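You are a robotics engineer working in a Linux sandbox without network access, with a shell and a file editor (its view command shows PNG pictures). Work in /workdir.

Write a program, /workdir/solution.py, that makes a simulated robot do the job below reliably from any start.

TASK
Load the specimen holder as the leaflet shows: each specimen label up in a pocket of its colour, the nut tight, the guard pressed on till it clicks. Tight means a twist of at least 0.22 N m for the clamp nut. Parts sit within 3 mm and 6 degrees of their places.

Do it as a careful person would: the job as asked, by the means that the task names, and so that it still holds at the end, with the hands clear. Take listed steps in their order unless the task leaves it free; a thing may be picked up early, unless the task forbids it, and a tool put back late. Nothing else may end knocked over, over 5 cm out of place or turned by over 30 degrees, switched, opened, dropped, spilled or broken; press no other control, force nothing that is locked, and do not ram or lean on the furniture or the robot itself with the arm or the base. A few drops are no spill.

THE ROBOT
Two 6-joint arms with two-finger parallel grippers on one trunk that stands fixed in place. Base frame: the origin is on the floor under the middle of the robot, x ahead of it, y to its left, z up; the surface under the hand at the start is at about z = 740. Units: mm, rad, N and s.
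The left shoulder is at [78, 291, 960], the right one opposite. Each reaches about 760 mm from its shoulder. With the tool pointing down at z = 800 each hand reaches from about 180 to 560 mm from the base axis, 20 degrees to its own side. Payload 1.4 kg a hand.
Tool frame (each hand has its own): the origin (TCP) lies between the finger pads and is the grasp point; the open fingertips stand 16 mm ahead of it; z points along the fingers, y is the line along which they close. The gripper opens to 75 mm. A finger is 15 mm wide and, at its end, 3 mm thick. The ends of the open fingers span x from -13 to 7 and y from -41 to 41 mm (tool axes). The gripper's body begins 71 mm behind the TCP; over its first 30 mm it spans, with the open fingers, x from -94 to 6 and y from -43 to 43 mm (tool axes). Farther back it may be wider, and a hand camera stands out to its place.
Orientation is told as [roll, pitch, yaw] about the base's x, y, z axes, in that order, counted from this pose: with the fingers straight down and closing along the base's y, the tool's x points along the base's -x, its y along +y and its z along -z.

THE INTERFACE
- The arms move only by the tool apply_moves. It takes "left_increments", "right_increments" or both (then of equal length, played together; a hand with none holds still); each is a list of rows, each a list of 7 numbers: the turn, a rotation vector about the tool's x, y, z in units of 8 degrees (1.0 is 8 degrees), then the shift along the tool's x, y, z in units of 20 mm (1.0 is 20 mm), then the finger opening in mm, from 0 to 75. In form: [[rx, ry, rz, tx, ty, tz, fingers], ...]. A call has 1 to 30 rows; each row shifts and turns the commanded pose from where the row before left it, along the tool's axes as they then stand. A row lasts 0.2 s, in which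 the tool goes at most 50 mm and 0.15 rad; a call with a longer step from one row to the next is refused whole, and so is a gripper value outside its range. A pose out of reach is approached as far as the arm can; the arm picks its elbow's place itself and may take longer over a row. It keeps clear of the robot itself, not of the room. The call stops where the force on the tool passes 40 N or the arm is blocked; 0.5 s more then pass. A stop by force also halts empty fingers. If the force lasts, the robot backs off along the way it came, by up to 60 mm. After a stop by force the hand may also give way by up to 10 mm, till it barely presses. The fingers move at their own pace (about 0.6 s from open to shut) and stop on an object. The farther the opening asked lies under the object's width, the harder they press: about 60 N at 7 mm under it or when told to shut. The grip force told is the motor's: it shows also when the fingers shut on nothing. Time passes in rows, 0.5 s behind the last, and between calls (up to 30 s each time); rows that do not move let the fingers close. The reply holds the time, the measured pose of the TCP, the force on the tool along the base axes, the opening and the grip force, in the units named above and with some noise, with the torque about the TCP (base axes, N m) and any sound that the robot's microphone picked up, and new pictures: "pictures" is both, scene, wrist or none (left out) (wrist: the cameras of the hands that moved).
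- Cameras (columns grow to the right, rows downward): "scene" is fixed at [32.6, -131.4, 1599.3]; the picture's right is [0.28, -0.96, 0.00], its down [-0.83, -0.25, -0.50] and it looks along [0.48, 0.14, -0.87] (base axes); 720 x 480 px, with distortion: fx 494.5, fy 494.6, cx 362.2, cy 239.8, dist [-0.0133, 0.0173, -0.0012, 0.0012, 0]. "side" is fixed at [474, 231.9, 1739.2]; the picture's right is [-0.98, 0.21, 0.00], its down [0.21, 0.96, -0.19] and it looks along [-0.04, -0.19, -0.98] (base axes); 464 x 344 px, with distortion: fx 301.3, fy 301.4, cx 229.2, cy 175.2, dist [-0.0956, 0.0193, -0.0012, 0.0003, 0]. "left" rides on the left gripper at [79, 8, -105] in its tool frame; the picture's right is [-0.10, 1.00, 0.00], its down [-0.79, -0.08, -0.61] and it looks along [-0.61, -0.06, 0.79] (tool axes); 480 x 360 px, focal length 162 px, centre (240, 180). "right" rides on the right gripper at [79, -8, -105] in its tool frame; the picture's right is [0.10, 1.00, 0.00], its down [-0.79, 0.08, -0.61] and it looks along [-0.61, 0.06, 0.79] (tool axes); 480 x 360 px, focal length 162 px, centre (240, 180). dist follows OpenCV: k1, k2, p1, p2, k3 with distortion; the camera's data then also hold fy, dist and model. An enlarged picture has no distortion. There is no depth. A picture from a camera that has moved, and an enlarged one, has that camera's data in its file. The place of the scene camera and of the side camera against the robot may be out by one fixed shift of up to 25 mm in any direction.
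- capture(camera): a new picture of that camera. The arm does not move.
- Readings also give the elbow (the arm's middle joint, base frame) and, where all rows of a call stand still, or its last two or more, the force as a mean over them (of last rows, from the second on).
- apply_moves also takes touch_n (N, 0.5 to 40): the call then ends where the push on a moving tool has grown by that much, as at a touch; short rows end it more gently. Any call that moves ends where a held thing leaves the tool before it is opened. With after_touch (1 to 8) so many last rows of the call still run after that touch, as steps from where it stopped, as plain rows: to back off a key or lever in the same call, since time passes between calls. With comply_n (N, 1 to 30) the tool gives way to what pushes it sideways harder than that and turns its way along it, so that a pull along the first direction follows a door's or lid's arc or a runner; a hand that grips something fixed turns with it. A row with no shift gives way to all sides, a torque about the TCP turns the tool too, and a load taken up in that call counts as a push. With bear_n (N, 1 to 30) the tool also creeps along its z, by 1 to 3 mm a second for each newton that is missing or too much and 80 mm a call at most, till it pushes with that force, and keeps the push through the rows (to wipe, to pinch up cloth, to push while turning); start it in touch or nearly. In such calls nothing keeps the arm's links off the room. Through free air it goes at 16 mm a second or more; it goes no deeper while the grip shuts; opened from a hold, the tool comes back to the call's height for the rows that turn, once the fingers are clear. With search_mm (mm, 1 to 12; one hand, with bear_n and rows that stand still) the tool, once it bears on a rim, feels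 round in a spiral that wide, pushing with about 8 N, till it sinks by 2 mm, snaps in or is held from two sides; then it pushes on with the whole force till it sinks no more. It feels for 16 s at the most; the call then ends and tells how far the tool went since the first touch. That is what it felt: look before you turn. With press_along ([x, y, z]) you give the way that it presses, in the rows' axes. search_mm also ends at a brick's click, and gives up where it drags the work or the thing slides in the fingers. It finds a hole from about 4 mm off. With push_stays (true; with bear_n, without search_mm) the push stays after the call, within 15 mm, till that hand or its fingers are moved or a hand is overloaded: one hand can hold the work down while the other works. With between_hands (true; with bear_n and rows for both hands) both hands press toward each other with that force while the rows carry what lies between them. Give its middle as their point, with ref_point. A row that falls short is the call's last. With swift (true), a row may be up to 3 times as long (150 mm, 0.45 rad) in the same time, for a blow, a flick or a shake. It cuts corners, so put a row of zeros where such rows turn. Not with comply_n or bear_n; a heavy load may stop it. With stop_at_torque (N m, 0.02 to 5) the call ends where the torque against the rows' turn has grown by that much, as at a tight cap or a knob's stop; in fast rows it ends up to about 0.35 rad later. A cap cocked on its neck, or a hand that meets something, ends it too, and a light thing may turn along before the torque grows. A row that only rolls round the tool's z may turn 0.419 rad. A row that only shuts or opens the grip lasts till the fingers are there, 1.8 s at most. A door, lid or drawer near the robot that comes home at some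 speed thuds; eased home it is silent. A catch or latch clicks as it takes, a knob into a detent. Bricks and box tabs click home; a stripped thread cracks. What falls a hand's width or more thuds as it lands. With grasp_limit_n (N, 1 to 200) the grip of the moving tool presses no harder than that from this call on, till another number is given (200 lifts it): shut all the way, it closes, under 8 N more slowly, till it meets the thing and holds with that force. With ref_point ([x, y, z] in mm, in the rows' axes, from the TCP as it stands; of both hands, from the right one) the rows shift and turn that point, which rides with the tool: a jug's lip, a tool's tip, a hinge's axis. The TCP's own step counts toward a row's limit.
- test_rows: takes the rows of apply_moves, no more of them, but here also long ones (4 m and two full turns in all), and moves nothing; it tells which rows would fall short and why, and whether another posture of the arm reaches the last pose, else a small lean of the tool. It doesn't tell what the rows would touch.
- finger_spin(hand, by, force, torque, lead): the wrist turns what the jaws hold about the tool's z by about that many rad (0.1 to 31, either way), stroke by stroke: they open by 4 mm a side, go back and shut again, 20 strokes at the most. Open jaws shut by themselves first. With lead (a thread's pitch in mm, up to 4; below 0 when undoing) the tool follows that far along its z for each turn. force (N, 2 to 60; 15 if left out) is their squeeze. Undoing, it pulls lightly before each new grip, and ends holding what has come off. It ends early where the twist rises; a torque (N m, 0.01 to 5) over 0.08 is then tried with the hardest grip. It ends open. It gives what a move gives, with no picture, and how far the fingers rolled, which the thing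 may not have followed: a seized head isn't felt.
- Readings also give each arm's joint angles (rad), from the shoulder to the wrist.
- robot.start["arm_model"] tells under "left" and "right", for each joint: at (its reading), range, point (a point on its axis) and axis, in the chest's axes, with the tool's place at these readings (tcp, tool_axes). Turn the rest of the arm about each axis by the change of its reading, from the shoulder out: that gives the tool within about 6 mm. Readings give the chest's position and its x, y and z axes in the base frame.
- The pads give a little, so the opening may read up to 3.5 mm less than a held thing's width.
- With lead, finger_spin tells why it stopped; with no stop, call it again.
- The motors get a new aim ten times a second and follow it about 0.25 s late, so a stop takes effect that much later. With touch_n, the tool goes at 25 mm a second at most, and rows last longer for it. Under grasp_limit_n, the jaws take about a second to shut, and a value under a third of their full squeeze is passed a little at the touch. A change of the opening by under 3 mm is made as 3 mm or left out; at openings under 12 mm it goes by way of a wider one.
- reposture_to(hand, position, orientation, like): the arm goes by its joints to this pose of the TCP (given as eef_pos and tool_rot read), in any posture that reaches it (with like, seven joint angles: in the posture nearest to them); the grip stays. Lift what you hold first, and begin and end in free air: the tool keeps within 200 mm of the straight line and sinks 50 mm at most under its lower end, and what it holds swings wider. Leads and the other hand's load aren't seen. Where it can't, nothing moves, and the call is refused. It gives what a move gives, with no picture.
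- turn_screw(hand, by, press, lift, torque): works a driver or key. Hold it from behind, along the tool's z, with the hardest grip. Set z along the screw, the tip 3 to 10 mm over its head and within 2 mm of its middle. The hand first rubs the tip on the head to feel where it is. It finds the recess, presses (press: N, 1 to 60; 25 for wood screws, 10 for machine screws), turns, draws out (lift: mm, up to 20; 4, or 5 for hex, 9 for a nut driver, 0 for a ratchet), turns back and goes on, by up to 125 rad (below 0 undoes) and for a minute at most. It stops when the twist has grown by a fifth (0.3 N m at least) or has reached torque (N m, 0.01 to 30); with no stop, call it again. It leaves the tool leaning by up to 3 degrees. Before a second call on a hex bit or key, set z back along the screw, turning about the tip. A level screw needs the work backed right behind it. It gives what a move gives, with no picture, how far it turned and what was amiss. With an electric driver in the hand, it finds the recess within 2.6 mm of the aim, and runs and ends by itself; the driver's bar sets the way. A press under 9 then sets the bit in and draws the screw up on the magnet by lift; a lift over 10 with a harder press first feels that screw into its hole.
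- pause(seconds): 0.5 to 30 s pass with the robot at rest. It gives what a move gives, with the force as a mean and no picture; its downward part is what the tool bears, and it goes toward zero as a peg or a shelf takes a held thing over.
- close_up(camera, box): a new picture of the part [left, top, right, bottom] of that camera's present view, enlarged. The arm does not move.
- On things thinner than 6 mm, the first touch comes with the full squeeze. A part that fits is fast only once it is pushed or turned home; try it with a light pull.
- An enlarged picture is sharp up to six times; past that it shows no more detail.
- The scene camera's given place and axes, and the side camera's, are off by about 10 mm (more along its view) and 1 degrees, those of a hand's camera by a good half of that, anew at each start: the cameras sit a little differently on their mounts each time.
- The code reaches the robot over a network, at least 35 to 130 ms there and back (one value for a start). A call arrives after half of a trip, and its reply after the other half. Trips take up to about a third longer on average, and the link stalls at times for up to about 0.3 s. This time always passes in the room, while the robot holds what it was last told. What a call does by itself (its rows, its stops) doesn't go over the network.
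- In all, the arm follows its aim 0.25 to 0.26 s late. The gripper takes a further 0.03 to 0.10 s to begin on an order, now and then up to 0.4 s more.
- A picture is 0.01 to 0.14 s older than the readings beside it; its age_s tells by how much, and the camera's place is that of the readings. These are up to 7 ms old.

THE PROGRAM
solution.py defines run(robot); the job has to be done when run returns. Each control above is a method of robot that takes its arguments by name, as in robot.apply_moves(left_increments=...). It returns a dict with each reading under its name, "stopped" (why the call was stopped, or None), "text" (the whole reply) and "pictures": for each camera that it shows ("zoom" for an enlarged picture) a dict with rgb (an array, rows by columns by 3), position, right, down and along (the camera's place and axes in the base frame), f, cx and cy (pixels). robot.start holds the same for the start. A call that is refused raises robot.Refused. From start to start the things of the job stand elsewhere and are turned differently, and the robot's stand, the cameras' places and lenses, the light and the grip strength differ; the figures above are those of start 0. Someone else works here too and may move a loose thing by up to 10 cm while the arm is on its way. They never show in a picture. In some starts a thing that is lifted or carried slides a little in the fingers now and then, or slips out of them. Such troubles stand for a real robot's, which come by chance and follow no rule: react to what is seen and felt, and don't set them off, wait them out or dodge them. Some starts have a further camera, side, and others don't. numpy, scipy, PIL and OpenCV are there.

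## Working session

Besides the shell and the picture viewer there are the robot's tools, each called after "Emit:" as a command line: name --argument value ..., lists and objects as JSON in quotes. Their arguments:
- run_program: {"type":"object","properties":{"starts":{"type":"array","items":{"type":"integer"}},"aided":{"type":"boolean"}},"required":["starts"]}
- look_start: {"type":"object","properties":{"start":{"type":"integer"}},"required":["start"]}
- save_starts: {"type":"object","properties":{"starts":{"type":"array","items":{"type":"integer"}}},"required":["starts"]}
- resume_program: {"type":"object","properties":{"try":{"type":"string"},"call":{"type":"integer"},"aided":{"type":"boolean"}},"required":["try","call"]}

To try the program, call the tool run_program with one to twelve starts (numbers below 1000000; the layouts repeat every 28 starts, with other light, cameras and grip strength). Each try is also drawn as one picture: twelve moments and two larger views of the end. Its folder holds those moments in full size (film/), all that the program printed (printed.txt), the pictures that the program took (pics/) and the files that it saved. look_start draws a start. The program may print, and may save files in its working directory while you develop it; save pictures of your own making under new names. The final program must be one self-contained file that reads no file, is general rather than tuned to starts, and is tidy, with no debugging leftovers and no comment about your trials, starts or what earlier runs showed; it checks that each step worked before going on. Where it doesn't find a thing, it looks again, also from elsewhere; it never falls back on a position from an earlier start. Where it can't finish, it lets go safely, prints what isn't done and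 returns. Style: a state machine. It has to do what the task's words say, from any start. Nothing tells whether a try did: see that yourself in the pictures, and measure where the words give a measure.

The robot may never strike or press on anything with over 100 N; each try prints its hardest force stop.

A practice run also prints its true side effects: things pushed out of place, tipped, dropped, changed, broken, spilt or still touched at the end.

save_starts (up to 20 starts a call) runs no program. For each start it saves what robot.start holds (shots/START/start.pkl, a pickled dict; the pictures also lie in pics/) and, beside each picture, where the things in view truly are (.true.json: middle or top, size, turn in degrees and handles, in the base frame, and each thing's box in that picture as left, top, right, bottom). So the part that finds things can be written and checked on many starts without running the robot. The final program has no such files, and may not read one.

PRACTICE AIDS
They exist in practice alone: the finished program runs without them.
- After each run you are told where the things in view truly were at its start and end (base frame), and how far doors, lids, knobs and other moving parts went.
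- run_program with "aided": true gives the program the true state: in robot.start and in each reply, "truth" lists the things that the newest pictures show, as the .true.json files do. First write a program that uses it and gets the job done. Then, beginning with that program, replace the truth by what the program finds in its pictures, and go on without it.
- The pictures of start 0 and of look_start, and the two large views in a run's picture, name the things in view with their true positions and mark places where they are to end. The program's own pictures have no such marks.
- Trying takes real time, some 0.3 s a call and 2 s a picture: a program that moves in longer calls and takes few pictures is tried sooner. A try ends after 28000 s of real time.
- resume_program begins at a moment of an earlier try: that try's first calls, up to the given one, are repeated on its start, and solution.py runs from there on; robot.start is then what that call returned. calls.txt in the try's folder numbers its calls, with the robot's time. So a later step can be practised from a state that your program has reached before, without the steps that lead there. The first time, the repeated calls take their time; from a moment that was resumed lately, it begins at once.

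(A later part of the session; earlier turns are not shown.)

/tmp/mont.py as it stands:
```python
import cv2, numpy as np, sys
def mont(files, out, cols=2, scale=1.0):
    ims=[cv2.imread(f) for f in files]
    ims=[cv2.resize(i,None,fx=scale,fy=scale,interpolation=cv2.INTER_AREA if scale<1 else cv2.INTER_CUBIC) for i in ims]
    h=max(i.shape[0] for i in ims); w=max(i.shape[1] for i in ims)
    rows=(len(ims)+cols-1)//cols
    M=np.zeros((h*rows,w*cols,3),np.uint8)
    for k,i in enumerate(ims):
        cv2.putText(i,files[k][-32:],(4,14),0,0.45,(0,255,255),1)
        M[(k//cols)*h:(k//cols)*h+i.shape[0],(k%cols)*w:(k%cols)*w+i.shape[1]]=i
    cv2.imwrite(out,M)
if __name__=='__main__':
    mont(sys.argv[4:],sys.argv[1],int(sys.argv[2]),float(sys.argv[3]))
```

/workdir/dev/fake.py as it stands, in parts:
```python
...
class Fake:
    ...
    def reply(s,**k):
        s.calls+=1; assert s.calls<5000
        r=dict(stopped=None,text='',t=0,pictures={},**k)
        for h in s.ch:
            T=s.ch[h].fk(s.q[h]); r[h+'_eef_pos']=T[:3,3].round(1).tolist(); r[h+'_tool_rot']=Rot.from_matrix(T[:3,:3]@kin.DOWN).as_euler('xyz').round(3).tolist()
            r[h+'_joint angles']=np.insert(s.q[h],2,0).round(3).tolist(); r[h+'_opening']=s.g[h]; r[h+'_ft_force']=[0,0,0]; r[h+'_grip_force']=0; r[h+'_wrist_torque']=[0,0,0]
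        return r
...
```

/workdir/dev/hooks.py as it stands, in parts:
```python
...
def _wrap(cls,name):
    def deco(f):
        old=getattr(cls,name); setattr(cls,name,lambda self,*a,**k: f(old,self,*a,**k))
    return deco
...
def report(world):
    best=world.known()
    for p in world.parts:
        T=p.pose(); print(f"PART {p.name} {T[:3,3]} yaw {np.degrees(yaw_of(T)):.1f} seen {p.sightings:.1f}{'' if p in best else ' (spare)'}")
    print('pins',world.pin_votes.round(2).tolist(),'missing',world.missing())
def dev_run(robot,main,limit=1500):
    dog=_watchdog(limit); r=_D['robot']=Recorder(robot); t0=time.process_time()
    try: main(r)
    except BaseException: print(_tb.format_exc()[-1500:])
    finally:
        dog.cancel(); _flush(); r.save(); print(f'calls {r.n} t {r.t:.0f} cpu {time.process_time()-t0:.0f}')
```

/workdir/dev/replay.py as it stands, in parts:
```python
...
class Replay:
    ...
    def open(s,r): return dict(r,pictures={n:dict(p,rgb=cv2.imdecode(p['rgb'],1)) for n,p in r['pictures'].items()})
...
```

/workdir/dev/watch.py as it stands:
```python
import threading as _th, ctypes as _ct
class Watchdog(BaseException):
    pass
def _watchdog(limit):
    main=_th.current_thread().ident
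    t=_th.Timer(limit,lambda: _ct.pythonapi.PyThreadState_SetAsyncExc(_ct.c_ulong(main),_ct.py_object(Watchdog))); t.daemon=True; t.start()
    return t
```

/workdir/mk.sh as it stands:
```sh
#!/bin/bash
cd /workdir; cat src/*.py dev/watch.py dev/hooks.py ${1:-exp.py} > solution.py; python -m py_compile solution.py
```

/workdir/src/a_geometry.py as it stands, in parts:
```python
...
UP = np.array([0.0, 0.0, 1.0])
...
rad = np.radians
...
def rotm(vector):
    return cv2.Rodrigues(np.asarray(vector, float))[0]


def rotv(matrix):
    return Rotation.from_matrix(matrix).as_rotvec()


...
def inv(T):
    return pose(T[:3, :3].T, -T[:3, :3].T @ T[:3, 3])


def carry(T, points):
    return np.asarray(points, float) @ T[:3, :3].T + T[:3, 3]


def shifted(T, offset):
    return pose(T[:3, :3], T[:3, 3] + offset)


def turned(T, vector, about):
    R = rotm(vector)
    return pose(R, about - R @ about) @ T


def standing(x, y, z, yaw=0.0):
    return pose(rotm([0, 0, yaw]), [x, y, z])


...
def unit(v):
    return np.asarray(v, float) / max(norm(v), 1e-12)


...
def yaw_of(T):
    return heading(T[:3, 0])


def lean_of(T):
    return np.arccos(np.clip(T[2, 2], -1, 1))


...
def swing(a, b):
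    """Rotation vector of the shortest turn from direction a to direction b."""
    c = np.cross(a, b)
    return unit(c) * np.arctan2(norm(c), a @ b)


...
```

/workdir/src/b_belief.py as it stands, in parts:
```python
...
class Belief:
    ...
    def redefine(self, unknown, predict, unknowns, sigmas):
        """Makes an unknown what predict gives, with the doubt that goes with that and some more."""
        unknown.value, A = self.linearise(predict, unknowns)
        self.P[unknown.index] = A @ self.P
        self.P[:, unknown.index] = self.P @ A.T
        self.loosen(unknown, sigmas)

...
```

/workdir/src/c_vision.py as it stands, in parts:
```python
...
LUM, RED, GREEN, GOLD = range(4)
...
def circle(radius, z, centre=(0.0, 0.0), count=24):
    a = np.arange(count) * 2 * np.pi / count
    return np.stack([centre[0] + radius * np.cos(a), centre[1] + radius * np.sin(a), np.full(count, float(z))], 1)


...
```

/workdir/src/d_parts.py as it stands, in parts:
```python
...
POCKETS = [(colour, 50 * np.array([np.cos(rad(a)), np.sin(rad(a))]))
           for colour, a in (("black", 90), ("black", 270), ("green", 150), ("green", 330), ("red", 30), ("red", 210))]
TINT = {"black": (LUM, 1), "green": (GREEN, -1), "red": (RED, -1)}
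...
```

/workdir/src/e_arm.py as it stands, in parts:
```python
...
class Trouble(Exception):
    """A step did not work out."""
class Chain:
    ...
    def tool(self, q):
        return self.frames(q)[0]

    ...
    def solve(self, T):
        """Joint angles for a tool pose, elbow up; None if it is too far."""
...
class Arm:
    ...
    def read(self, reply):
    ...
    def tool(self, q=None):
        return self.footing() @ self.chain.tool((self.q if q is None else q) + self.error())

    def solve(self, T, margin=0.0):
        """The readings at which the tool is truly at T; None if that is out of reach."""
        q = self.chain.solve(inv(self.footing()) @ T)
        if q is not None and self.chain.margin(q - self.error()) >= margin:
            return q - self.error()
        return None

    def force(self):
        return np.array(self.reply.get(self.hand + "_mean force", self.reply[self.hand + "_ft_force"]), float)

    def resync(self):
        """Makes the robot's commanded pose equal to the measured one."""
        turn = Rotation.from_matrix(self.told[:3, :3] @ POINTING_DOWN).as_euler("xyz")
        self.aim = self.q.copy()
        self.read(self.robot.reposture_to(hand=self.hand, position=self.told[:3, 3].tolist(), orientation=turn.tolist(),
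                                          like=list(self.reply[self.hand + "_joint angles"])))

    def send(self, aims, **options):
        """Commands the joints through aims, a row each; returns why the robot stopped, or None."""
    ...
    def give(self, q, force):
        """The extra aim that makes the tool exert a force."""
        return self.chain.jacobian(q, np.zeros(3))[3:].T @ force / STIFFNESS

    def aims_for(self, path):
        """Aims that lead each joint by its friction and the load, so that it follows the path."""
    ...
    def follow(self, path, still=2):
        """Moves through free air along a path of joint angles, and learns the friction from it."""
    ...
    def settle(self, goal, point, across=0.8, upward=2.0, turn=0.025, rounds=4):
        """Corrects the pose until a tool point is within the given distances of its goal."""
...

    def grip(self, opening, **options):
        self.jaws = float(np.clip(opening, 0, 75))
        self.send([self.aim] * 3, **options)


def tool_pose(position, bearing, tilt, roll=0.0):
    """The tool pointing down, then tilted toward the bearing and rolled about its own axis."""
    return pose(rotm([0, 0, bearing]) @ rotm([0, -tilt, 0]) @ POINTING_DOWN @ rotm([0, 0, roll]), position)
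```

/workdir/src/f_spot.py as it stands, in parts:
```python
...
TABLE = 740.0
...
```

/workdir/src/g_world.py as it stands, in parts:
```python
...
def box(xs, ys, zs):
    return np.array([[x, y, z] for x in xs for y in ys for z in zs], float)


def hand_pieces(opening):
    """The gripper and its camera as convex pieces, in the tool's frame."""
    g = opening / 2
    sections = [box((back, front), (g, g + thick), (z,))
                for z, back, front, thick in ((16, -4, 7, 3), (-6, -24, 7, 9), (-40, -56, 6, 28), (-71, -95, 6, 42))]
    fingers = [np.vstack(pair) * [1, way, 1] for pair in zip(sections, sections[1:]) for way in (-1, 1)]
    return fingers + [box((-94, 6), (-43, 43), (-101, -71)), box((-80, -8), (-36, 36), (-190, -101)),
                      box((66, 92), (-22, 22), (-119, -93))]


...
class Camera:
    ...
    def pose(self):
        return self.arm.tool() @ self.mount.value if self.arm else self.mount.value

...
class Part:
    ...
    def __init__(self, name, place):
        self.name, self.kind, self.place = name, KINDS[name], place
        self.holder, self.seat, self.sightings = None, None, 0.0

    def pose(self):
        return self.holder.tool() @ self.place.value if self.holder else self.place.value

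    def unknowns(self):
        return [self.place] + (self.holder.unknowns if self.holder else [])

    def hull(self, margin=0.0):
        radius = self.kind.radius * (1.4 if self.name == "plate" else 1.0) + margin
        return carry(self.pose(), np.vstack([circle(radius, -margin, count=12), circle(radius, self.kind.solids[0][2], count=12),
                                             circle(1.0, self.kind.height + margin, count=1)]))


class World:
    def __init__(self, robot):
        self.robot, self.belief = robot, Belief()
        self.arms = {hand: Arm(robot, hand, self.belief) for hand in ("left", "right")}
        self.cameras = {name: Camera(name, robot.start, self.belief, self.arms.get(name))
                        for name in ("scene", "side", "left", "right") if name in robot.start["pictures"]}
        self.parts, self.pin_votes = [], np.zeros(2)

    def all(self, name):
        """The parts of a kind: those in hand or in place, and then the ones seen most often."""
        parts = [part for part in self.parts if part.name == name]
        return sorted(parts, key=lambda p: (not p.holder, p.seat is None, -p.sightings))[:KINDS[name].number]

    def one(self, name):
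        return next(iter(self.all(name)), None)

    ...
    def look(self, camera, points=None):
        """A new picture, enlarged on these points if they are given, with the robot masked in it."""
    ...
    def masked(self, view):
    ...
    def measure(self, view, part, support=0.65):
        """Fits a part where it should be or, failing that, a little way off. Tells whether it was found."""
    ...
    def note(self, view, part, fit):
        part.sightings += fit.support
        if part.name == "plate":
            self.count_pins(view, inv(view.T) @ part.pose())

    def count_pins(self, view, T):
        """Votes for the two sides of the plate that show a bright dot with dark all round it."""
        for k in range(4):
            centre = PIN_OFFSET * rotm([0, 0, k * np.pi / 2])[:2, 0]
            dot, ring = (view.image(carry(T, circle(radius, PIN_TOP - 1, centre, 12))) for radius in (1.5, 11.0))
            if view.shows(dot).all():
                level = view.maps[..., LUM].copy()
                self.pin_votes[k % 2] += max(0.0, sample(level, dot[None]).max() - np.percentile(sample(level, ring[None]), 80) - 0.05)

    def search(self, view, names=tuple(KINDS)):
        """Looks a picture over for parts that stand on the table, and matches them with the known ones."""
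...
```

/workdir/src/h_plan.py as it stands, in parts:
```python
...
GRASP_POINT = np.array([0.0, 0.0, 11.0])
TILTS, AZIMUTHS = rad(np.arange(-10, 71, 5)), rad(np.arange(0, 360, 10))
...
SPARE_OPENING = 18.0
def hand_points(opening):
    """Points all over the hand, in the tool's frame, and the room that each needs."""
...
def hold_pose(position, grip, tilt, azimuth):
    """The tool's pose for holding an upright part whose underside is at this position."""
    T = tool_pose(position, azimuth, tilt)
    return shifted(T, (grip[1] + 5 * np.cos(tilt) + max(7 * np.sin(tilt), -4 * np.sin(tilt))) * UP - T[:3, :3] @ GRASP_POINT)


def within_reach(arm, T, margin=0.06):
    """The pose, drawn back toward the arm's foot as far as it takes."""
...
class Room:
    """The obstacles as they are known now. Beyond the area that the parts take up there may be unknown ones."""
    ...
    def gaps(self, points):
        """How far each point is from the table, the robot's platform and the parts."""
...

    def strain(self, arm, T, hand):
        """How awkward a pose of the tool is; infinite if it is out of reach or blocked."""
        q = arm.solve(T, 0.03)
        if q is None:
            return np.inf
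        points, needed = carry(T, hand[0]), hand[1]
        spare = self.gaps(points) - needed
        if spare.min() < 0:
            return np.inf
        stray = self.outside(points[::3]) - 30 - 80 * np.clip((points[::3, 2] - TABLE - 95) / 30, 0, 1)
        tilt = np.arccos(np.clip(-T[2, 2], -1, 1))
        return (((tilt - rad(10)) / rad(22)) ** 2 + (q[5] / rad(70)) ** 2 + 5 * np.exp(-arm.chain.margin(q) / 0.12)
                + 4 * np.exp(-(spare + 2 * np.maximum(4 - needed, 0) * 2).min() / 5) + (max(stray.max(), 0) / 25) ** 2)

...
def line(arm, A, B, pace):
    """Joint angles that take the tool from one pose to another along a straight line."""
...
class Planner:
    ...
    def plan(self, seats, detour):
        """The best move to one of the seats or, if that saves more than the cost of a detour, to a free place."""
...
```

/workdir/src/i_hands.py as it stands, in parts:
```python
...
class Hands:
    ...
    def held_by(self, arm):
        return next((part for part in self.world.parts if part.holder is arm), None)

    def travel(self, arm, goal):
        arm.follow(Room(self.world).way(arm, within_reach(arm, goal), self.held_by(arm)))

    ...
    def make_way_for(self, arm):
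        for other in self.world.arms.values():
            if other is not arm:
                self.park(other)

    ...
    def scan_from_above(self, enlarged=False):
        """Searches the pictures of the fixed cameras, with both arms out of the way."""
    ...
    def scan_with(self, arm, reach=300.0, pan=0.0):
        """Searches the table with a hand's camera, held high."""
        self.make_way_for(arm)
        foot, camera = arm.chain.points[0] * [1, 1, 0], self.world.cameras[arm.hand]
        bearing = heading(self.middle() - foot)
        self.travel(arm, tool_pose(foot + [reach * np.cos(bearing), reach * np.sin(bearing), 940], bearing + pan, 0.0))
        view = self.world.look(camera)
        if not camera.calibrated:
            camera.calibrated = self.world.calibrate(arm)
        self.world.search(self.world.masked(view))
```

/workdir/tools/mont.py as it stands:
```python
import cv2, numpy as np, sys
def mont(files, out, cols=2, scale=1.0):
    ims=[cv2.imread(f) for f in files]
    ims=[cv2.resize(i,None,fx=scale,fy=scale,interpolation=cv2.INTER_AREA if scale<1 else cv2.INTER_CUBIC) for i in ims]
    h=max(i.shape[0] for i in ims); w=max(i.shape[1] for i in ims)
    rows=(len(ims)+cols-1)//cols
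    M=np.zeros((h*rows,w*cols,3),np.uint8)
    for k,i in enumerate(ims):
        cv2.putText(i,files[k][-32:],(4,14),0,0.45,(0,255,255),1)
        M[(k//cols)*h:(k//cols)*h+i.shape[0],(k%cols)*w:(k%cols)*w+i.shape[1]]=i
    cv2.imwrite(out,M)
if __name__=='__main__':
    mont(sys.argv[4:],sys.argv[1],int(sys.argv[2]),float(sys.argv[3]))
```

View /tmp/m1.png

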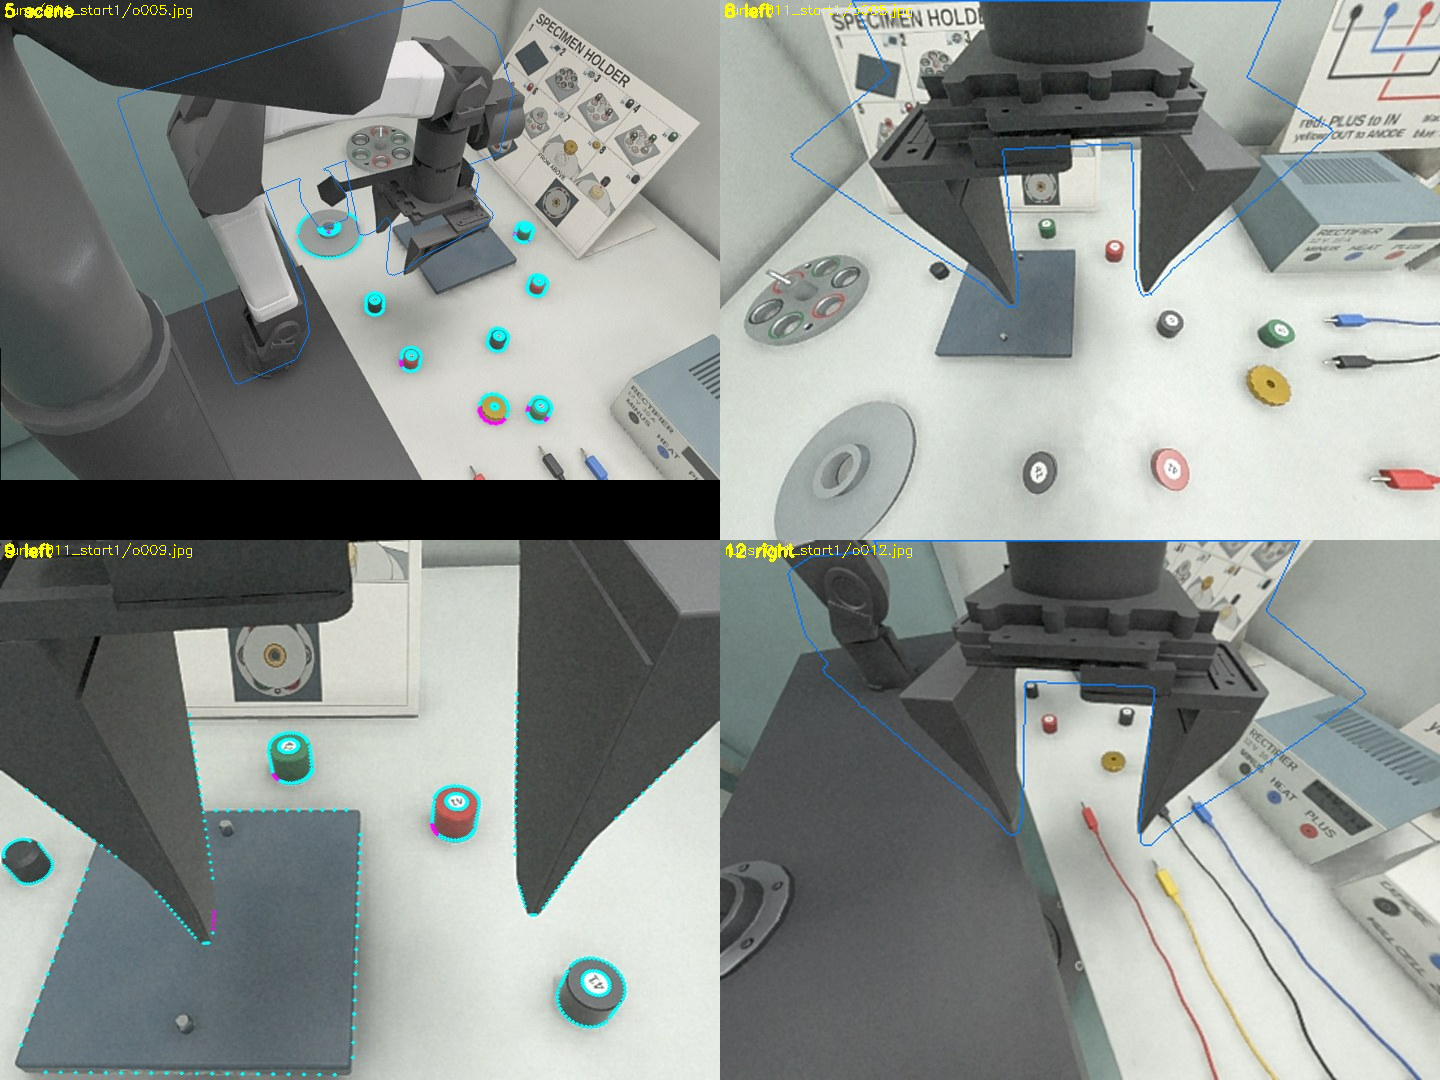

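```bash
cd /workdir && python - <<'E'
p='src/g_world.py'; s=open(p).read()
s=s.replace("(-40, -56, 6, 28), (-71, -95, 6, 42))]","(-40, -56, 6, 28), (-58, -78, 6, 36))]")
s=s.replace('''    return fingers + [box((-94, 6), (-43, 43), (-101, -71)), box((-80, -8), (-36, 36), (-190, -101)),
                      box((66, 92), (-22, 22), (-119, -93))]''','''    return fingers + [box((-85, 0), (-48, 48), (-71, -58)), box((-94, 6), (-43, 43), (-101, -71)),
                      box((-80, -8), (-36, 36), (-190, -101)), box((66, 92), (-22, 22), (-119, -93))]''')
s=s.replace("self.holder, self.seat, self.sightings = None, None, 0.0","self.holder, self.seat, self.sightings, self.pin_votes = None, None, 0.0, np.zeros(2)")
s=s.replace("self.parts, self.pin_votes = [], np.zeros(2)","self.parts = []")
s=s.replace("p.seat is None, -p.sightings))","p.seat is None, -p.sightings - 4 * p.pin_votes.max()))")
s=s.replace("self.count_pins(view, inv(view.T) @ part.pose())","self.count_pins(view, part)")
s=s.replace('''    def count_pins(self, view, T):
        """Votes for the two sides of the plate that show a bright dot with dark all round it."""
''','''    def count_pins(self, view, plate):
        """Votes for the two sides of the plate that show a bright dot with dark all round it."""
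        T, level = inv(view.T) @ plate.pose(), view.maps[..., LUM].copy()
''')
s=s.replace('''                level = view.maps[..., LUM].copy()
                self.pin_votes[k % 2] +=''','''                plate.pin_votes[k % 2] +=''')
open(p,'w').write(s)
p='dev/hooks.py'; s=open(p).read()
s=s.replace("print('pins',world.pin_votes.round(2).tolist(),","print('pins',[p.pin_votes.round(2).tolist() for p in world.parts if p.name=='plate'],")
s+='''
def _off(arm,goal,point):
    T=arm.tool(); return f"{carry(T,point)-carry(goal,point)} {np.degrees(rotv(T[:3,:3]@goal[:3,:3].T))}deg"
@_wrap(Arm,'settle')
def _(old,self,goal,point,*a,**k):
    n=self.robot.n; b=_off(self,goal,point); old(self,goal,point,*a,**k)
    print(f"  [{self.robot.n}] settle {b}"+(f" -> {_off(self,goal,point)} in {self.robot.n-n}" if self.robot.n>n else ''))
@_wrap(Hands,'pick')
def _(old,self,part,move):
    print(f"PICK {part.name} {part.pose()[:2,3]} {move.arm.hand} grip {move.grip[0]} tilt {np.degrees(move.tilt):.0f} az {np.degrees(move.azimuth):.0f} cost {move.cost:.1f} final {move.final} t {self.world.robot.t:.0f}")
    old(self,part,move); print(f"  opening {move.arm.opening} force {move.arm.reply[move.arm.hand+'_grip_force']}")
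@_wrap(Hands,'bear_down')
def _(old,self,arm,part,target,*a,**k):
    r=old(self,arm,part,target,*a,**k); D=inv(target)@part.pose()
    print(f"  [{self.world.robot.n}] pressed: off {part.pose()[:3,3]-target[:3,3]} lean {np.degrees(lean_of(D)):.1f} F {arm.force()}"); return r
'''
open(p,'w').write(s)
p='src/e_arm.py'; s=open(p).read()
s=s.replace('''    def grip(self, opening, **options):''','''    def relax(self):
        """Takes all push off the tool where it stands."""
        self.side = np.zeros(6)
        self.send([self.q + self.lag[:, 0] + self.give(self.q, self.load * UP)] * 2)

    def grip(self, opening, **options):''')
s=s.replace("self.send([self.aim] * 3, **options)","self.send([self.aim], **options)")
open(p,'w').write(s)
p='src/h_plan.py'; s=open(p).read()
s=s.replace("def strain(self, arm, T, hand):","def strain(self, arm, T, hand, slack=0.0):").replace("q = arm.solve(T, 0.03)","q = arm.solve(T, 0.03 - 0.005 * slack)").replace("spare = self.gaps(points) - needed\n","spare = self.gaps(points) - needed + slack\n")
open(p,'w').write(s)
E
cat >> src/i_hands.py <<'E'
    def observe(self, arm, parts, margin=12.0, others=()):
        """Measures parts in one enlarged picture of the hand's camera, and others that it may show; tells if all parts were found."""
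        view = self.world.look(self.world.cameras[arm.hand], np.vstack([part.hull(margin) for part in parts]))
        found = [self.world.measure(view, part) for part in (*others, *parts)]
        return all(found[len(others):])

    def step(self, arm, goal, pace=10.0):
        arm.follow(line(arm, arm.tool(), within_reach(arm, goal, 0.02), pace)[1:])

    def check_grip(self, arm, width):
        if not width - 5 < arm.opening < width + 3:
            raise Trouble(f"the {arm.hand} fingers stand at {arm.opening:.0f} mm, not at {width:.0f}")

    def pick(self, part, move):
        arm, (width, tips) = move.arm, move.grip
        over = min(high for _, _, high in part.kind.solids if high > tips) - tips + 8

        def goal(lift):
            return shifted(hold_pose(part.pose()[:3, 3], move.grip, move.tilt, move.azimuth), lift * UP)

        self.make_way_for(arm)
        arm.jaws = width + SPARE_OPENING
        self.travel(arm, goal(over + 40))
        if not self.observe(arm, [part], 35.0):
            raise Trouble(f"the {part.name} is not where it was")
        self.step(arm, goal(over))
        if not self.observe(arm, [part]):
            raise Trouble(f"the {part.name} is not where it was")
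        arm.settle(within_reach(arm, goal(over), 0.02), GRASP_POINT, across=3.0, upward=5.0, turn=0.05)
        self.step(arm, goal(0), 6.0)
        arm.settle(within_reach(arm, goal(0), 0.02), GRASP_POINT, across=1.5, upward=2.0, turn=0.035)
        arm.grip(0)
        self.check_grip(arm, width)

        def squeezed():
            T = inv(arm.tool()) @ part.place.value
            middle = carry(T, [0, 0, tips + 8])
            return shifted(turned(T, swing(T[:3, 2], unit(T[:3, 2] * [1, 0, 1])), middle), [0, -middle[1], 0])

        self.world.belief.redefine(part.place, squeezed, [part.place] + arm.unknowns, [0.012, 0.012, 0.03, 0.6, 0.6, 0.6])
        part.holder, part.seat, part.grip, arm.load = arm, None, move.grip, part.kind.weight

    def best_turn(self, arm, part, target):
        """The turn about its own axis with which the held part is best put at the target."""
        room, hand = Room(self.world), hand_points(part.grip[0] + 10)
        turns = [standing(0, 0, 0, yaw) for yaw in ([0.0, np.pi] if part.kind.period else AZIMUTHS)]
        for slack in (0.0, 4.0):
            strains = [room.strain(arm, target @ turn @ inv(part.place.value), hand, slack) for turn in turns]
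            if np.isfinite(strains).any():
                return turns[np.argmin(strains)]
        raise Trouble(f"the {part.name} cannot be put there as it is held")

    def bear_down(self, arm, part, target, force, wiggle=0.0):
        """Lowers the held part to the target and pushes it down, and round about too if asked. Returns how high it stays."""
        goal = within_reach(arm, target @ inv(part.place.value), 0.0)
        aims, _ = arm.aims_for(line(arm, arm.tool(), goal, 4.0))
        pushes = [-(force + arm.load) * share * UP for share in (0.35, 0.7, 1.0)]
        pushes += [pushes[-1] + wiggle * way for way in np.tile(circle(1.0, 0.0, count=8), (2 * (wiggle > 0), 1))] + pushes[-1:] * 2
        q = arm.solve(goal)
        arm.send(aims + [aims[-1] + arm.give(q, push) for push in pushes])
        self.check_grip(arm, part.grip[0])
        return part.pose()[2, 3] - target[2, 3]

    def let_go(self, arm, rest=None):
        """Opens the fingers and lifts them clear; the part is taken to drop to the height of rest."""
        part = self.held_by(arm)
        arm.load = 0.0
        arm.relax()

        def resting():
            T = part.pose()
            return standing(T[0, 3], T[1, 3], rest, yaw_of(T))

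        self.world.belief.redefine(part.place, resting, part.unknowns(), [0.004, 0.004, 0.02, 1.2, 1.2, 0.4])
        part.holder = None
        arm.grip(part.grip[0] + 12)
        self.step(arm, shifted(arm.tool(), (part.kind.height - part.grip[1] + 20) * UP))

    def bring(self, part, target, heights, marks):
        """Brings the held part over a target, which is given as a function, and aims it by the marks that lie there."""
        arm = part.holder
        turn = self.best_turn(arm, part, target())

        def goal(lift):
            return shifted(target() @ turn, lift * UP) @ inv(part.place.value)

        for k, lift in enumerate(heights):
            (self.step if k else self.travel)(arm, goal(lift))
            self.check_grip(arm, part.grip[0])
            self.observe(arm, [part, *marks[:1]], others=marks[1:])
        arm.settle(within_reach(arm, goal(heights[-1]), 0.02), part.place.value[:3, 3], upward=2.5)
        return turn


E
python - <<'E'
s=open('/workdir/src/i_hands.py').read().replace("self.world.search(self.world.masked(view))\n\n\n","self.world.search(self.world.masked(view))\n\n")
open('/workdir/src/i_hands.py','w').write(s)
E
cat > exp.py <<'E'
def main(robot):
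    w=World(robot); h=Hands(w)
    for a in w.arms.values(): a.resync()
    h.scan_from_above()
    for a in w.arms.values(): h.scan_with(a)
    a=w.arms['left']; h.make_way_for(a); cam=w.cameras['left']
    a.jaws=0
    for tilt in (55,65,75):
        T=tool_pose([480,295,0],0,rad(tilt)); T=shifted(T,(TABLE+40-carry(T,[79,8,-105])[2])*UP)
        h.travel(a,T); h.observe(a,[min(w.all('red'),key=lambda p:-p.pose()[0,3])],30)
        for dz in (15,25,35,45,52):
            G=shifted(T,-dz*UP); aims,_=a.aims_for(line(a,a.tool(),G,4.0)); a.send(aims+aims[-1:]*3); t=a.tool()
            print(tilt,'want cam',40-dz,'got',(carry(t,[79,8,-105])[2]-TABLE).round(1),'tip',(carry(t,[7,0,16])[2]-TABLE).round(1),'tilt',np.degrees(np.arccos(-t[2,2])).round(1),a.force(),a.reply['text'][-60:] if 'leant' in a.reply['text'] else '')
        a.relax(); h.step(a,shifted(T,30*UP))
    g=w.one('guard'); a.jaws=48
    h.travel(a,shifted(hold_pose(g.pose()[:3,3],(24,6),rad(20),rad(20)),60*UP)); h.observe(a,[g],35)
    a.jaws=0; tip=np.array([1.5,0,16])
    def at(p):
        T=tool_pose(p,rad(10),rad(50),rad(90)); return shifted(T,-T[:3,:3]@tip)
    h.travel(a,at(g.pose()[:3,3]+[-25,0,50])); h.observe(a,[g],25)
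    top=g.pose()[:3,3]+[4,0,21+2]
    h.step(a,at(top+10*UP)); h.observe(a,[g],25); top=g.pose()[:3,3]+[4,0,21+2]; a.settle(at(top+8*UP),tip)
    for path in (line(a,a.tool(),at(top),4.0),line(a,at(top),at(top+[-50,0,0]),4.0)):
        aims,_=a.aims_for(path); a.send([x+a.give(q,-4*UP) for x,q in zip(aims+aims[-1:]*2,path+path[-1:]*2)])
        print('drag',carry(a.tool(),tip)-top,a.force()); w.look(cam,g.hull(60))
    a.relax(); h.step(a,shifted(a.tool(),40*UP)); w.look(cam,g.hull(60))
    plate,disc=w.one('plate'),w.one('disc')
    def put(part,target,heights,marks,force):
        m=Planner(w,part).plan([target()],99); h.pick(part,m); turn=h.bring(part,target,heights,marks)
        high=h.bear_down(m.arm,part,target()@turn,force)
        if high>4: high=h.bear_down(m.arm,part,target()@turn,force,4.0)
        h.observe(m.arm,[part,marks[0]]); part.seat=1; h.let_go(m.arm,target()[2,3]); h.observe(m.arm,[part,marks[0]])
    put(disc,lambda: plate.pose()@standing(0,0,16,plate.pin_votes.argmax()*np.pi/2),(35,16),[plate],5)
    for c in TINT:
        for p,(k,xy) in zip(w.all(c),[x for x in POCKETS if x[0]==c]):
            put(p,lambda: disc.pose()@standing(*xy,2),(40,16),[disc,plate],5)
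    put(w.one('pressure plate'),lambda: disc.pose()@standing(0,0,26),(55,22),[disc,plate],5)
def run(robot): dev_run(robot,main,900)
E
./mk.sh
```

```text
(no output)
```

Emit:
run_program --starts '[1]'

```text
start 1: the program ran to its end; ended at 76 s after 34 calls; force stops 2, the hardest at 46 N; side effects: none; picture: runs/012_start1/film.png
truly, at the start (base frame, mm): loading plate middle [460.0, 435.0, 753.0], turned -91.0 degrees; holder disc middle [471.0, 747.0, 774.0], turned 125.0 degrees; black specimen middle [413.0, 226.0, 752.0], turned 28.0 degrees; green specimen middle [596.0, 399.0, 752.0], turned 168.0 degrees; red specimen middle [540.0, 286.0, 752.0], turned 108.0 degrees; black specimen middle [266.0, 380.0, 752.0], turned -161.0 degrees; green specimen middle [398.0, 98.0, 752.0], turned -92.0 degrees; red specimen middle [268.0, 259.0, 752.0], turned 60.0 degrees; pressure plate middle [268.0, 573.0, 749.0], turned 59.0 degrees; clamp nut middle [340.0, 132.0, 747.0], turned 93.0 degrees; thread guard middle [510.0, 563.0, 750.0], turned -37.0 degrees; red plug middle [260.0, 47.0, 747.0], turned 90.0 degrees; black plug middle [364.0, 27.0, 747.0], turned 90.0 degrees; yellow plug middle [312.0, -73.0, 747.0], turned 90.0 degrees; blue plug middle [416.0, -3.0, 747.0], turned 90.0 degrees; rectifier middle [575.0, -35.0, 791.0], turned -90.0 degrees
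truly, at the end (base frame, mm): loading plate middle [460.0, 435.0, 753.0], turned -91.0 degrees; holder disc middle [471.0, 747.0, 774.0], turned 125.0 degrees; black specimen middle [413.0, 226.0, 752.0], turned 28.0 degrees; green specimen middle [596.0, 399.0, 752.0], turned 168.0 degrees; red specimen middle [540.0, 286.0, 752.0], turned 108.0 degrees; black specimen middle [266.0, 380.0, 752.0], turned -161.0 degrees; green specimen middle [398.0, 98.0, 752.0], turned -92.0 degrees; red specimen middle [268.0, 259.0, 752.0], turned 60.0 degrees; pressure plate middle [268.0, 573.0, 749.0], turned 59.0 degrees; clamp nut middle [340.0, 132.0, 747.0], turned 93.0 degrees; thread guard middle [510.0, 563.0, 750.0], turned -37.0 degrees; black plug middle [364.0, 27.0, 747.0], turned 90.0 degrees; blue plug middle [416.0, -3.0, 747.0], turned 90.0 degrees; yellow plug middle [312.0, -73.0, 747.0], turned 90.0 degrees; red plug middle [260.0, 47.0, 747.0], turned 90.0 degrees; leaflet middle [751.0, 511.0, 873.0], turned -92.0 degrees
  [9] fingers left sup 0.95 mount [  78.7    7.6 -105.1] turn [ 0.2 -0.1 -0. ]
  [13] fingers right sup 0.92 mount [  85.4  -10.3 -105.1] turn [-0.  -0.4  0. ]
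  [16] red: sup 0.89 n 35 chi 1 moved [3.  1.3 0.4]
55 want cam 25 got 29.0 tip 19.5 tilt 55.4 [-3.4 -0.8  3.3] 
55 want cam 15 got 17.0 tip 6.6 tilt 55.0 [ 0.7 -0.8  3.2] 
55 want cam 5 got 10.7 tip 1.9 tilt 55.7 [-3.5  0.1  4.8] 
55 want cam -5 got 8.9 tip 0.7 tilt 55.9 [-1.8  0.8 24.3] 
55 want cam -12 got 8.2 tip 0.2 tilt 56.0 [-4.3  1.3 34.9] 
  [25] red: sup 0.96 n 78 chi 1 moved [0.1 0.4 1.2]
65 want cam 25 got 27.2 tip 43.7 tilt 66.0 [-2.4  0.5  4. ] 
65 want cam 15 got 14.3 tip 28.4 tilt 65.0 [1.1 0.5 4.3] 
65 want cam 5 got 13.5 tip 27.7 tilt 65.0 [-10.3   1.2  25.6] 
  [29] stopped: stopped in row 8 (left hand): the force on the tool passed its limit at 43 N (the readings are from after the stop); the commanded pose is now the measured one
65 want cam -5 got 13.8 tip 27.6 tilt 64.9 [-0.3 -1.1  7.2] 
  [30] stopped: stopped in row 8 (left hand): the force on the tool passed its limit at 46 N (the readings are from after the stop); the commanded pose is now the measured one
65 want cam -12 got 13.8 tip 27.6 tilt 64.9 [-2.   0.1  8.2] 
  [34] red: sup 0.92 n 78 chi 0 moved [0.1 0.2 0.8]
Traceback (most recent call last):
  File "solution.py", line 1548, in dev_run
    try: main(r)
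         ~~~~^^^
  File "solution.py", line 1578, in main
    G=shifted(T,-dz*UP); aims,_=a.aims_for(line(a,a.tool(),G,4.0)); a.send(aims+aims[-1:]*3); t=a.tool()
                                           ~~~~^^^^^^^^^^^^^^^^^^
  File "solution.py", line 1259, in line
    raise Trouble(f"that place is out of the {arm.hand} arm's reach")
<run_path>.Trouble: that place is out of the left arm's reach

calls 34 t 76 cpu 10
```

```bash
cd /workdir && python - <<'E'
p='src/g_world.py'; s=open(p).read()
s=s.replace('''    return fingers + [box((-85, 0), (-48, 48), (-71, -58)), box((-94, 6), (-43, 43), (-101, -71)),
                      box((-80, -8), (-36, 36), (-190, -101)), box((66, 92), (-22, 22), (-119, -93))]''','''    camera = carry(pose(rotm([0, -0.66, 0]), [79, 0, -105]), box((-8, 8), (-22, 22), (-32, 0)))
    return fingers + [box((-85, 0), (-48, 48), (-71, -58)), box((-94, 6), (-43, 43), (-101, -71)),
                      box((-80, -8), (-36, 36), (-190, -101)), camera]''')
open(p,'w').write(s)
s=open('exp.py').read()
i=s.index("    a.jaws=0\n    for tilt"); j=s.index("    g=w.one('guard')")
open('exp.py','w').write(s[:i]+s[j:])
E
./mk.sh; python -c "
exec(open('/workdir/dev/off.py').read()); print(hand_pieces(30)[-1])"
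```

```text
[[  92.3   -22.   -135.18]
 [  72.68  -22.   -109.9 ]
 [  92.3    22.   -135.18]
 [  72.68   22.   -109.9 ]
 [ 104.94  -22.   -125.37]
 [  85.32  -22.   -100.1 ]
 [ 104.94   22.   -125.37]
 [  85.32   22.   -100.1 ]]
```

Emit:
run_program --starts '[1]'

```text
start 1: the program ran to its end; ended at 310 s after 185 calls; force stops 0; side effects: none; picture: runs/013_start1/film.png
truly, at the start (base frame, mm): loading plate middle [460.0, 435.0, 753.0], turned -91.0 degrees; holder disc middle [471.0, 747.0, 774.0], turned 125.0 degrees; black specimen middle [413.0, 226.0, 752.0], turned 28.0 degrees; green specimen middle [596.0, 399.0, 752.0], turned 168.0 degrees; red specimen middle [540.0, 286.0, 752.0], turned 108.0 degrees; black specimen middle [266.0, 380.0, 752.0], turned -161.0 degrees; green specimen middle [398.0, 98.0, 752.0], turned -92.0 degrees; red specimen middle [268.0, 259.0, 752.0], turned 60.0 degrees; pressure plate middle [268.0, 573.0, 749.0], turned 59.0 degrees; clamp nut middle [340.0, 132.0, 747.0], turned 93.0 degrees; thread guard middle [510.0, 563.0, 750.0], turned -37.0 degrees; red plug middle [260.0, 47.0, 747.0], turned 90.0 degrees; black plug middle [364.0, 27.0, 747.0], turned 90.0 degrees; yellow plug middle [312.0, -73.0, 747.0], turned 90.0 degrees; blue plug middle [416.0, -3.0, 747.0], turned 90.0 degrees; rectifier middle [575.0, -35.0, 791.0], turned -90.0 degrees
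truly, at the end (base frame, mm): loading plate middle [460.0, 435.0, 753.0], turned -91.0 degrees; holder disc middle [460.0, 435.0, 791.0], turned 89.0 degrees; black specimen middle [460.0, 485.0, 772.0], turned 88.0 degrees; green specimen middle [417.0, 461.0, 772.0], turned 138.0 degrees; red specimen middle [416.0, 411.0, 772.0], turned 148.0 degrees; black specimen middle [460.0, 385.0, 772.0], turned 137.0 degrees; green specimen middle [503.0, 409.0, 772.0], turned -53.0 degrees; red specimen middle [504.0, 460.0, 772.0], turned 108.0 degrees; pressure plate middle [467.0, 438.0, 806.0], turned 20.0 degrees; clamp nut middle [340.0, 132.0, 747.0], turned 93.0 degrees; thread guard middle [511.0, 564.0, 750.0], turned -37.0 degrees; leaflet middle [751.0, 511.0, 873.0], turned -92.0 degrees; yellow plug middle [312.0, -73.0, 747.0], turned 90.0 degrees; hull cell middle [555.0, -240.0, 811.0], turned -90.0 degrees; ammeter middle [550.0, -420.0, 804.0], turned -90.0 degrees; blue plug middle [416.0, -3.0, 747.0], turned 90.0 degrees
up 1.00 n 42 chi 0 moved [ 0.  0. -0.]
  [140] disc: sup 0.97 n 162 chi 2 moved [-0.8  0.1 -0.6]
  [144] red: sup 0.96 n 57 chi 2 moved [2.3 0.4 0.9]
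  [144] disc: sup 0.96 n 194 chi 2 moved [-0.4 -0.1  0.6]
PICK red [551.7 285.7] left grip 30 tilt 20 az 340 cost 1.4 final True t 243
  [146] red: sup 0.99 n 78 chi 1 moved [-0.9  0.8 -1. ]
  [148] red: sup 0.92 n 78 chi 21 moved [-0.6 -1.4  0.8]
  [149] settle [2.1 4.  4.4] [ 0.1 -0.6  0.2]deg -> [ 1.3 -0.2  2.3] [-0.1 -0.6  0.1]deg in 1
  [150] settle [-0.6 -0.1  0.2] [ 0.  -0.1 -0.1]deg
  opening 28.6 force 49.8
  [153] plate: sup 1.00 n 38 chi 1 moved [ 0.7 -0.2 -0.2]
  [153] red(held): sup 0.98 n 64 chi 0 moved [-0.2 -0.1 -0.2]
  [153] disc: sup 0.89 n 124 chi 0 moved [-0.1 -0.  -0.1]
  [155] plate: sup 1.00 n 34 chi 1 moved [0.9 0.5 0.4]
  [155] red(held): sup 0.94 n 64 chi 0 moved [-0.  0.  0.]
  [155] disc: sup 0.88 n 125 chi 0 moved [-0.2 -0.  -0. ]
  [158] settle [ 2.  -0.6  1.5] [ 0.  -0.4 -0.3]deg -> [-0.5  0.4 -1.7] [ 0.2  0.  -0.1]deg in 3
  [159] pressed: off [-1.6  0.5  0.5] lean 0.2 F [ 0.8 -0.3 10.6]
  [160] red(held): sup 1.00 n 41 chi 0 moved [ 0.  0. -0.]
  [160] disc: sup 0.89 n 103 chi 2 moved [-0.9  0.1 -0.7]
  [164] red: sup 0.91 n 56 chi 2 moved [1.6 0.6 1. ]
  [164] disc: sup 0.89 n 142 chi 0 moved [-0.1  0.   0.1]
PICK pressure plate [280.6 573.7] left grip 40 tilt 10 az 50 cost 0.5 final True t 272
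  [166] pressure plate: sup 0.95 n 116 chi 1 moved [ 0.9 -1.1 -0.1]
  [168] pressure plate: sup 0.90 n 108 chi 3 moved [ 0.3 -0.7 -0.2]
  [168] settle [-0.7  0.4  0.2] [ 0.1 -0.2 -0. ]deg
  [169] settle [-0.1  0.9  1.3] [ 0.  -0.1 -0. ]deg
  opening 38.6 force 49.8
  [172] plate: sup 0.97 n 36 chi 1 moved [ 0.5  0.7 -0.1]
  [172] pressure plate(held): sup 0.76 n 92 chi 0 moved [ 0.   0.2 -0.1]
  [172] disc: sup 0.96 n 90 chi 0 moved [-0.   0.1  0.2]
  [174] plate: sup 1.00 n 40 chi 0 moved [ 0.3  0.2 -0.1]
  [174] pressure plate(held): sup 0.78 n 92 chi 0 moved [ 0.  0. -0.]
  [174] disc: sup 0.93 n 73 chi 0 moved [-0.2 -0.   0.2]
  [178] settle [ 2.9 -0.8  0.3] [ 0.2 -0.6 -0.3]deg -> [ 0.3  1.2 -1.1] [0.8 0.1 0. ]deg in 4
  [179] pressed: off [ 7.   2.8 12.5] lean 1.7 F [ 1.6 -0.5 13.7]
  [180] pressed: off [ 7.5  3.3 11.7] lean 1.9 F [ 3.1  0.1 15.8]
  [181] pressure plate(held): sup 0.43 n 93 NOT FOUND
  [181] disc: sup 0.91 n 81 chi 3 moved [-0.9  0.2 -0.8]
  [185] pressure plate: sup 0.34 n 111 NOT FOUND
  [185] disc: sup 0.86 n 83 chi 1 moved [0.9 0.3 0.8]
calls 185 t 310 cpu 27
```

```bash
cd /workdir && sed -n 3,52p runs/013_start1/printed.txt | cut -c1-150; grep pressed runs/013_start1/printed.txt; ls runs/013_start1/*.jpg | xargs -n1 basename | tr '\n' ' '
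```

```text
  [16] guard: sup 1.00 n 50 chi 2 moved [-1.   5.3  2.9]
  [18] guard: sup 0.88 n 50 chi 0 moved [1.3 1.3 0.4]
  [20] guard: sup 0.90 n 50 chi 2 moved [0.9 0.  1.8]
  [24] settle [1.  5.5 7.2] [ 0.3 -0.5  0.2]deg -> [ 1.   0.2 -0.7] [-1.2 -0.1 -0.7]deg in 4
drag [-2.6  0.3 -1.2] [-0.8  0.6  7. ]
drag [-60.2  -9.2 -19.6] [ 4.3  1.6 -2.8]
PICK disc [477.9 746.4] left grip 26 tilt 30 az 50 cost 3.4 final True t 61
  [33] disc: sup 0.96 n 268 chi 4 moved [1.5 4.4 4.6]
  [35] disc: sup 0.96 n 249 chi 3 moved [1.  1.1 2.4]
  [35] settle [-1.4 -1.4 -4.7] [-0.3  0.1 -0. ]deg
  [37] settle [0.7 1.4 2.5] [ 0.1  0.  -0.2]deg -> [0.5 1.4 1.4] [ 0.1 -0.  -0. ]deg in 1
  opening 25.2 force 50.4
  [40] disc(held): sup 0.96 n 223 chi 1 moved [-0.5 -0.1 -0.9]
  [40] plate: sup 0.90 n 21 chi 8 moved [-1.2  3.5 -0.7]
  [42] disc(held): sup 0.93 n 222 chi 0 moved [ 0.1  0.  -0. ]
  [42] plate: sup 1.00 n 25 chi 2 moved [ 1.2 -0.   0.6]
  [42] settle [-0.4  0.2  0.3] [ 0.2 -0.2 -0.1]deg
  [43] pressed: off [-1.5 -1.1 -0.1] lean 0.3 F [-1.4  0.1  9.5]
  [44] disc(held): sup 0.95 n 221 chi 0 moved [ 0. -0. -0.]
  [44] plate: sup 0.98 n 50 chi 3 moved [-1.5 -0.8 -1.3]
  [48] disc: sup 0.96 n 269 chi 4 moved [ 1.1 -1.3  1.7]
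  [48] plate: sup 1.00 n 49 chi 7 moved [-0.4 -1.2 -0.3]
PICK black [421.7 226.4] left grip 30 tilt 10 az 350 cost 0.9 final True t 92
  [50] black: sup 0.93 n 76 chi 0 moved [-0.1 -0.4 -0.1]
  [52] black: sup 0.92 n 78 chi 0 moved [-0.1 -0.1 -0.1]
  [52] settle [ 1.4 -0.3  3.3] [-0.1  0.1 -0.5]deg
  [53] settle [ 0.6 -0.1 -0.5] [-0.   0.2 -0.3]deg
  opening 28.3 force 50.0
  [56] plate: sup 1.00 n 41 chi 2 moved [-0.8 -1.2 -0.3]
  [56] black(held): sup 0.98 n 61 chi 0 moved [0.1 0.2 0.1]
  [56] disc: sup 0.97 n 262 chi 4 moved [-0.9  0.4  0.9]
  [58] plate: sup 0.97 n 33 chi 0 moved [-0.2 -0.  -0.2]
  [58] black(held): sup 0.69 n 61 chi 0 moved [-0.  -0.1 -0. ]
  [58] disc: sup 0.98 n 249 chi 3 moved [-0.3  0.2  0.6]
  [58] settle [-0.5  0.6  0.1] [-0.  -0.   0.1]deg
  [59] pressed: off [-0.8  0.1  0.3] lean 0.1 F [-2.  -0.4  6.9]
  [60] black(held): sup 1.00 n 41 chi 0 moved [-0. -0.  0.]
  [60] disc: sup 0.98 n 227 chi 0 moved [-0.6 -0.3 -0.2]
  [64] black: sup 0.86 n 56 chi 1 moved [0.5 1.1 0.5]
  [64] disc: sup 0.97 n 260 chi 3 moved [-0.4 -0.1  0.8]
PICK black [274.5 381.2] left grip 30 tilt -10 az 20 cost 1.4 final True t 117
  [66] black: sup 0.87 n 76 chi 2 moved [-2.1 -1.7 -0.5]
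  [68] black: sup 0.86 n 76 chi 9 moved [-0.5 -1.3  0.2]
  [68] settle [ 0.3 -0.3  1.7] [ 0.  -0.3  0.1]deg
  [69] settle [-0.9 -1.  -0.7] [-0.2  0.3  0.1]deg
  opening 28.6 force 49.5
  [72] plate: sup 1.00 n 57 chi 3 moved [-3.3  0.5  0.1]
  [72] black(held): sup 0.91 n 55 chi 0 moved [-0.2  0.3 -0.2]
  [72] disc: sup 0.99 n 267 chi 2 moved [-0.3  0.2  0.7]
  [74] plate: sup 0.96 n 52 chi 0 moved [-0.   0.  -0.1]
  [43] pressed: off [-1.5 -1.1 -0.1] lean 0.3 F [-1.4  0.1  9.5]
  [59] pressed: off [-0.8  0.1  0.3] lean 0.1 F [-2.  -0.4  6.9]
  [79] pressed: off [ 0.2 -0.   0.1] lean 0.4 F [ 0.6 -0.3  8.2]
  [100] pressed: off [-0.4  0.1  0.1] lean 0.2 F [0.1 0.5 8.5]
  [122] pressed: off [-0.6 -0.4 -0.3] lean 0.4 F [-0.6 -0.9  7.5]
  [139] pressed: off [-1.1  0.9  0.2] lean 0.3 F [ 0.1 -1.2  8.4]
  [159] pressed: off [-1.6  0.5  0.5] lean 0.2 F [ 0.8 -0.3 10.6]
  [179] pressed: off [ 7.   2.8 12.5] lean 1.7 F [ 1.6 -0.5 13.7]
  [180] pressed: off [ 7.5  3.3 11.7] lean 1.9 F [ 3.1  0.1 15.8]
o005.jpg o006.jpg o008.jpg o009.jpg o012.jpg o013.jpg o016.jpg o018.jpg o020.jpg o026.jpg o028.jpg o031.jpg o033.jpg o035.jpg o040.jpg o042.jpg o044.jpg o048.jpg o050.jpg o052.jpg o056.jpg o058.jpg o060.jpg o064.jpg o066.jpg o068.jpg o072.jpg o074.jpg o080.jpg o084.jpg o086.jpg o088.jpg o095.jpg o097.jpg o101.jpg o105.jpg o107.jpg o109.jpg o115.jpg o117.jpg o123.jpg o127.jpg o129.jpg o131.jpg o135.jpg o137.jpg o140.jpg o144.jpg o146.jpg o148.jpg o153.jpg o155.jpg o160.jpg o164.jpg o166.jpg o168.jpg o172.jpg o174.jpg o181.jpg o185.jpg 
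```

```bash
cd /workdir/runs/013_start1 && python ../../tools/mont.py /tmp/m1.png 3 0.9 o153.jpg o155.jpg o164.jpg o172.jpg o174.jpg o181.jpg
```

```text
(no output)
```

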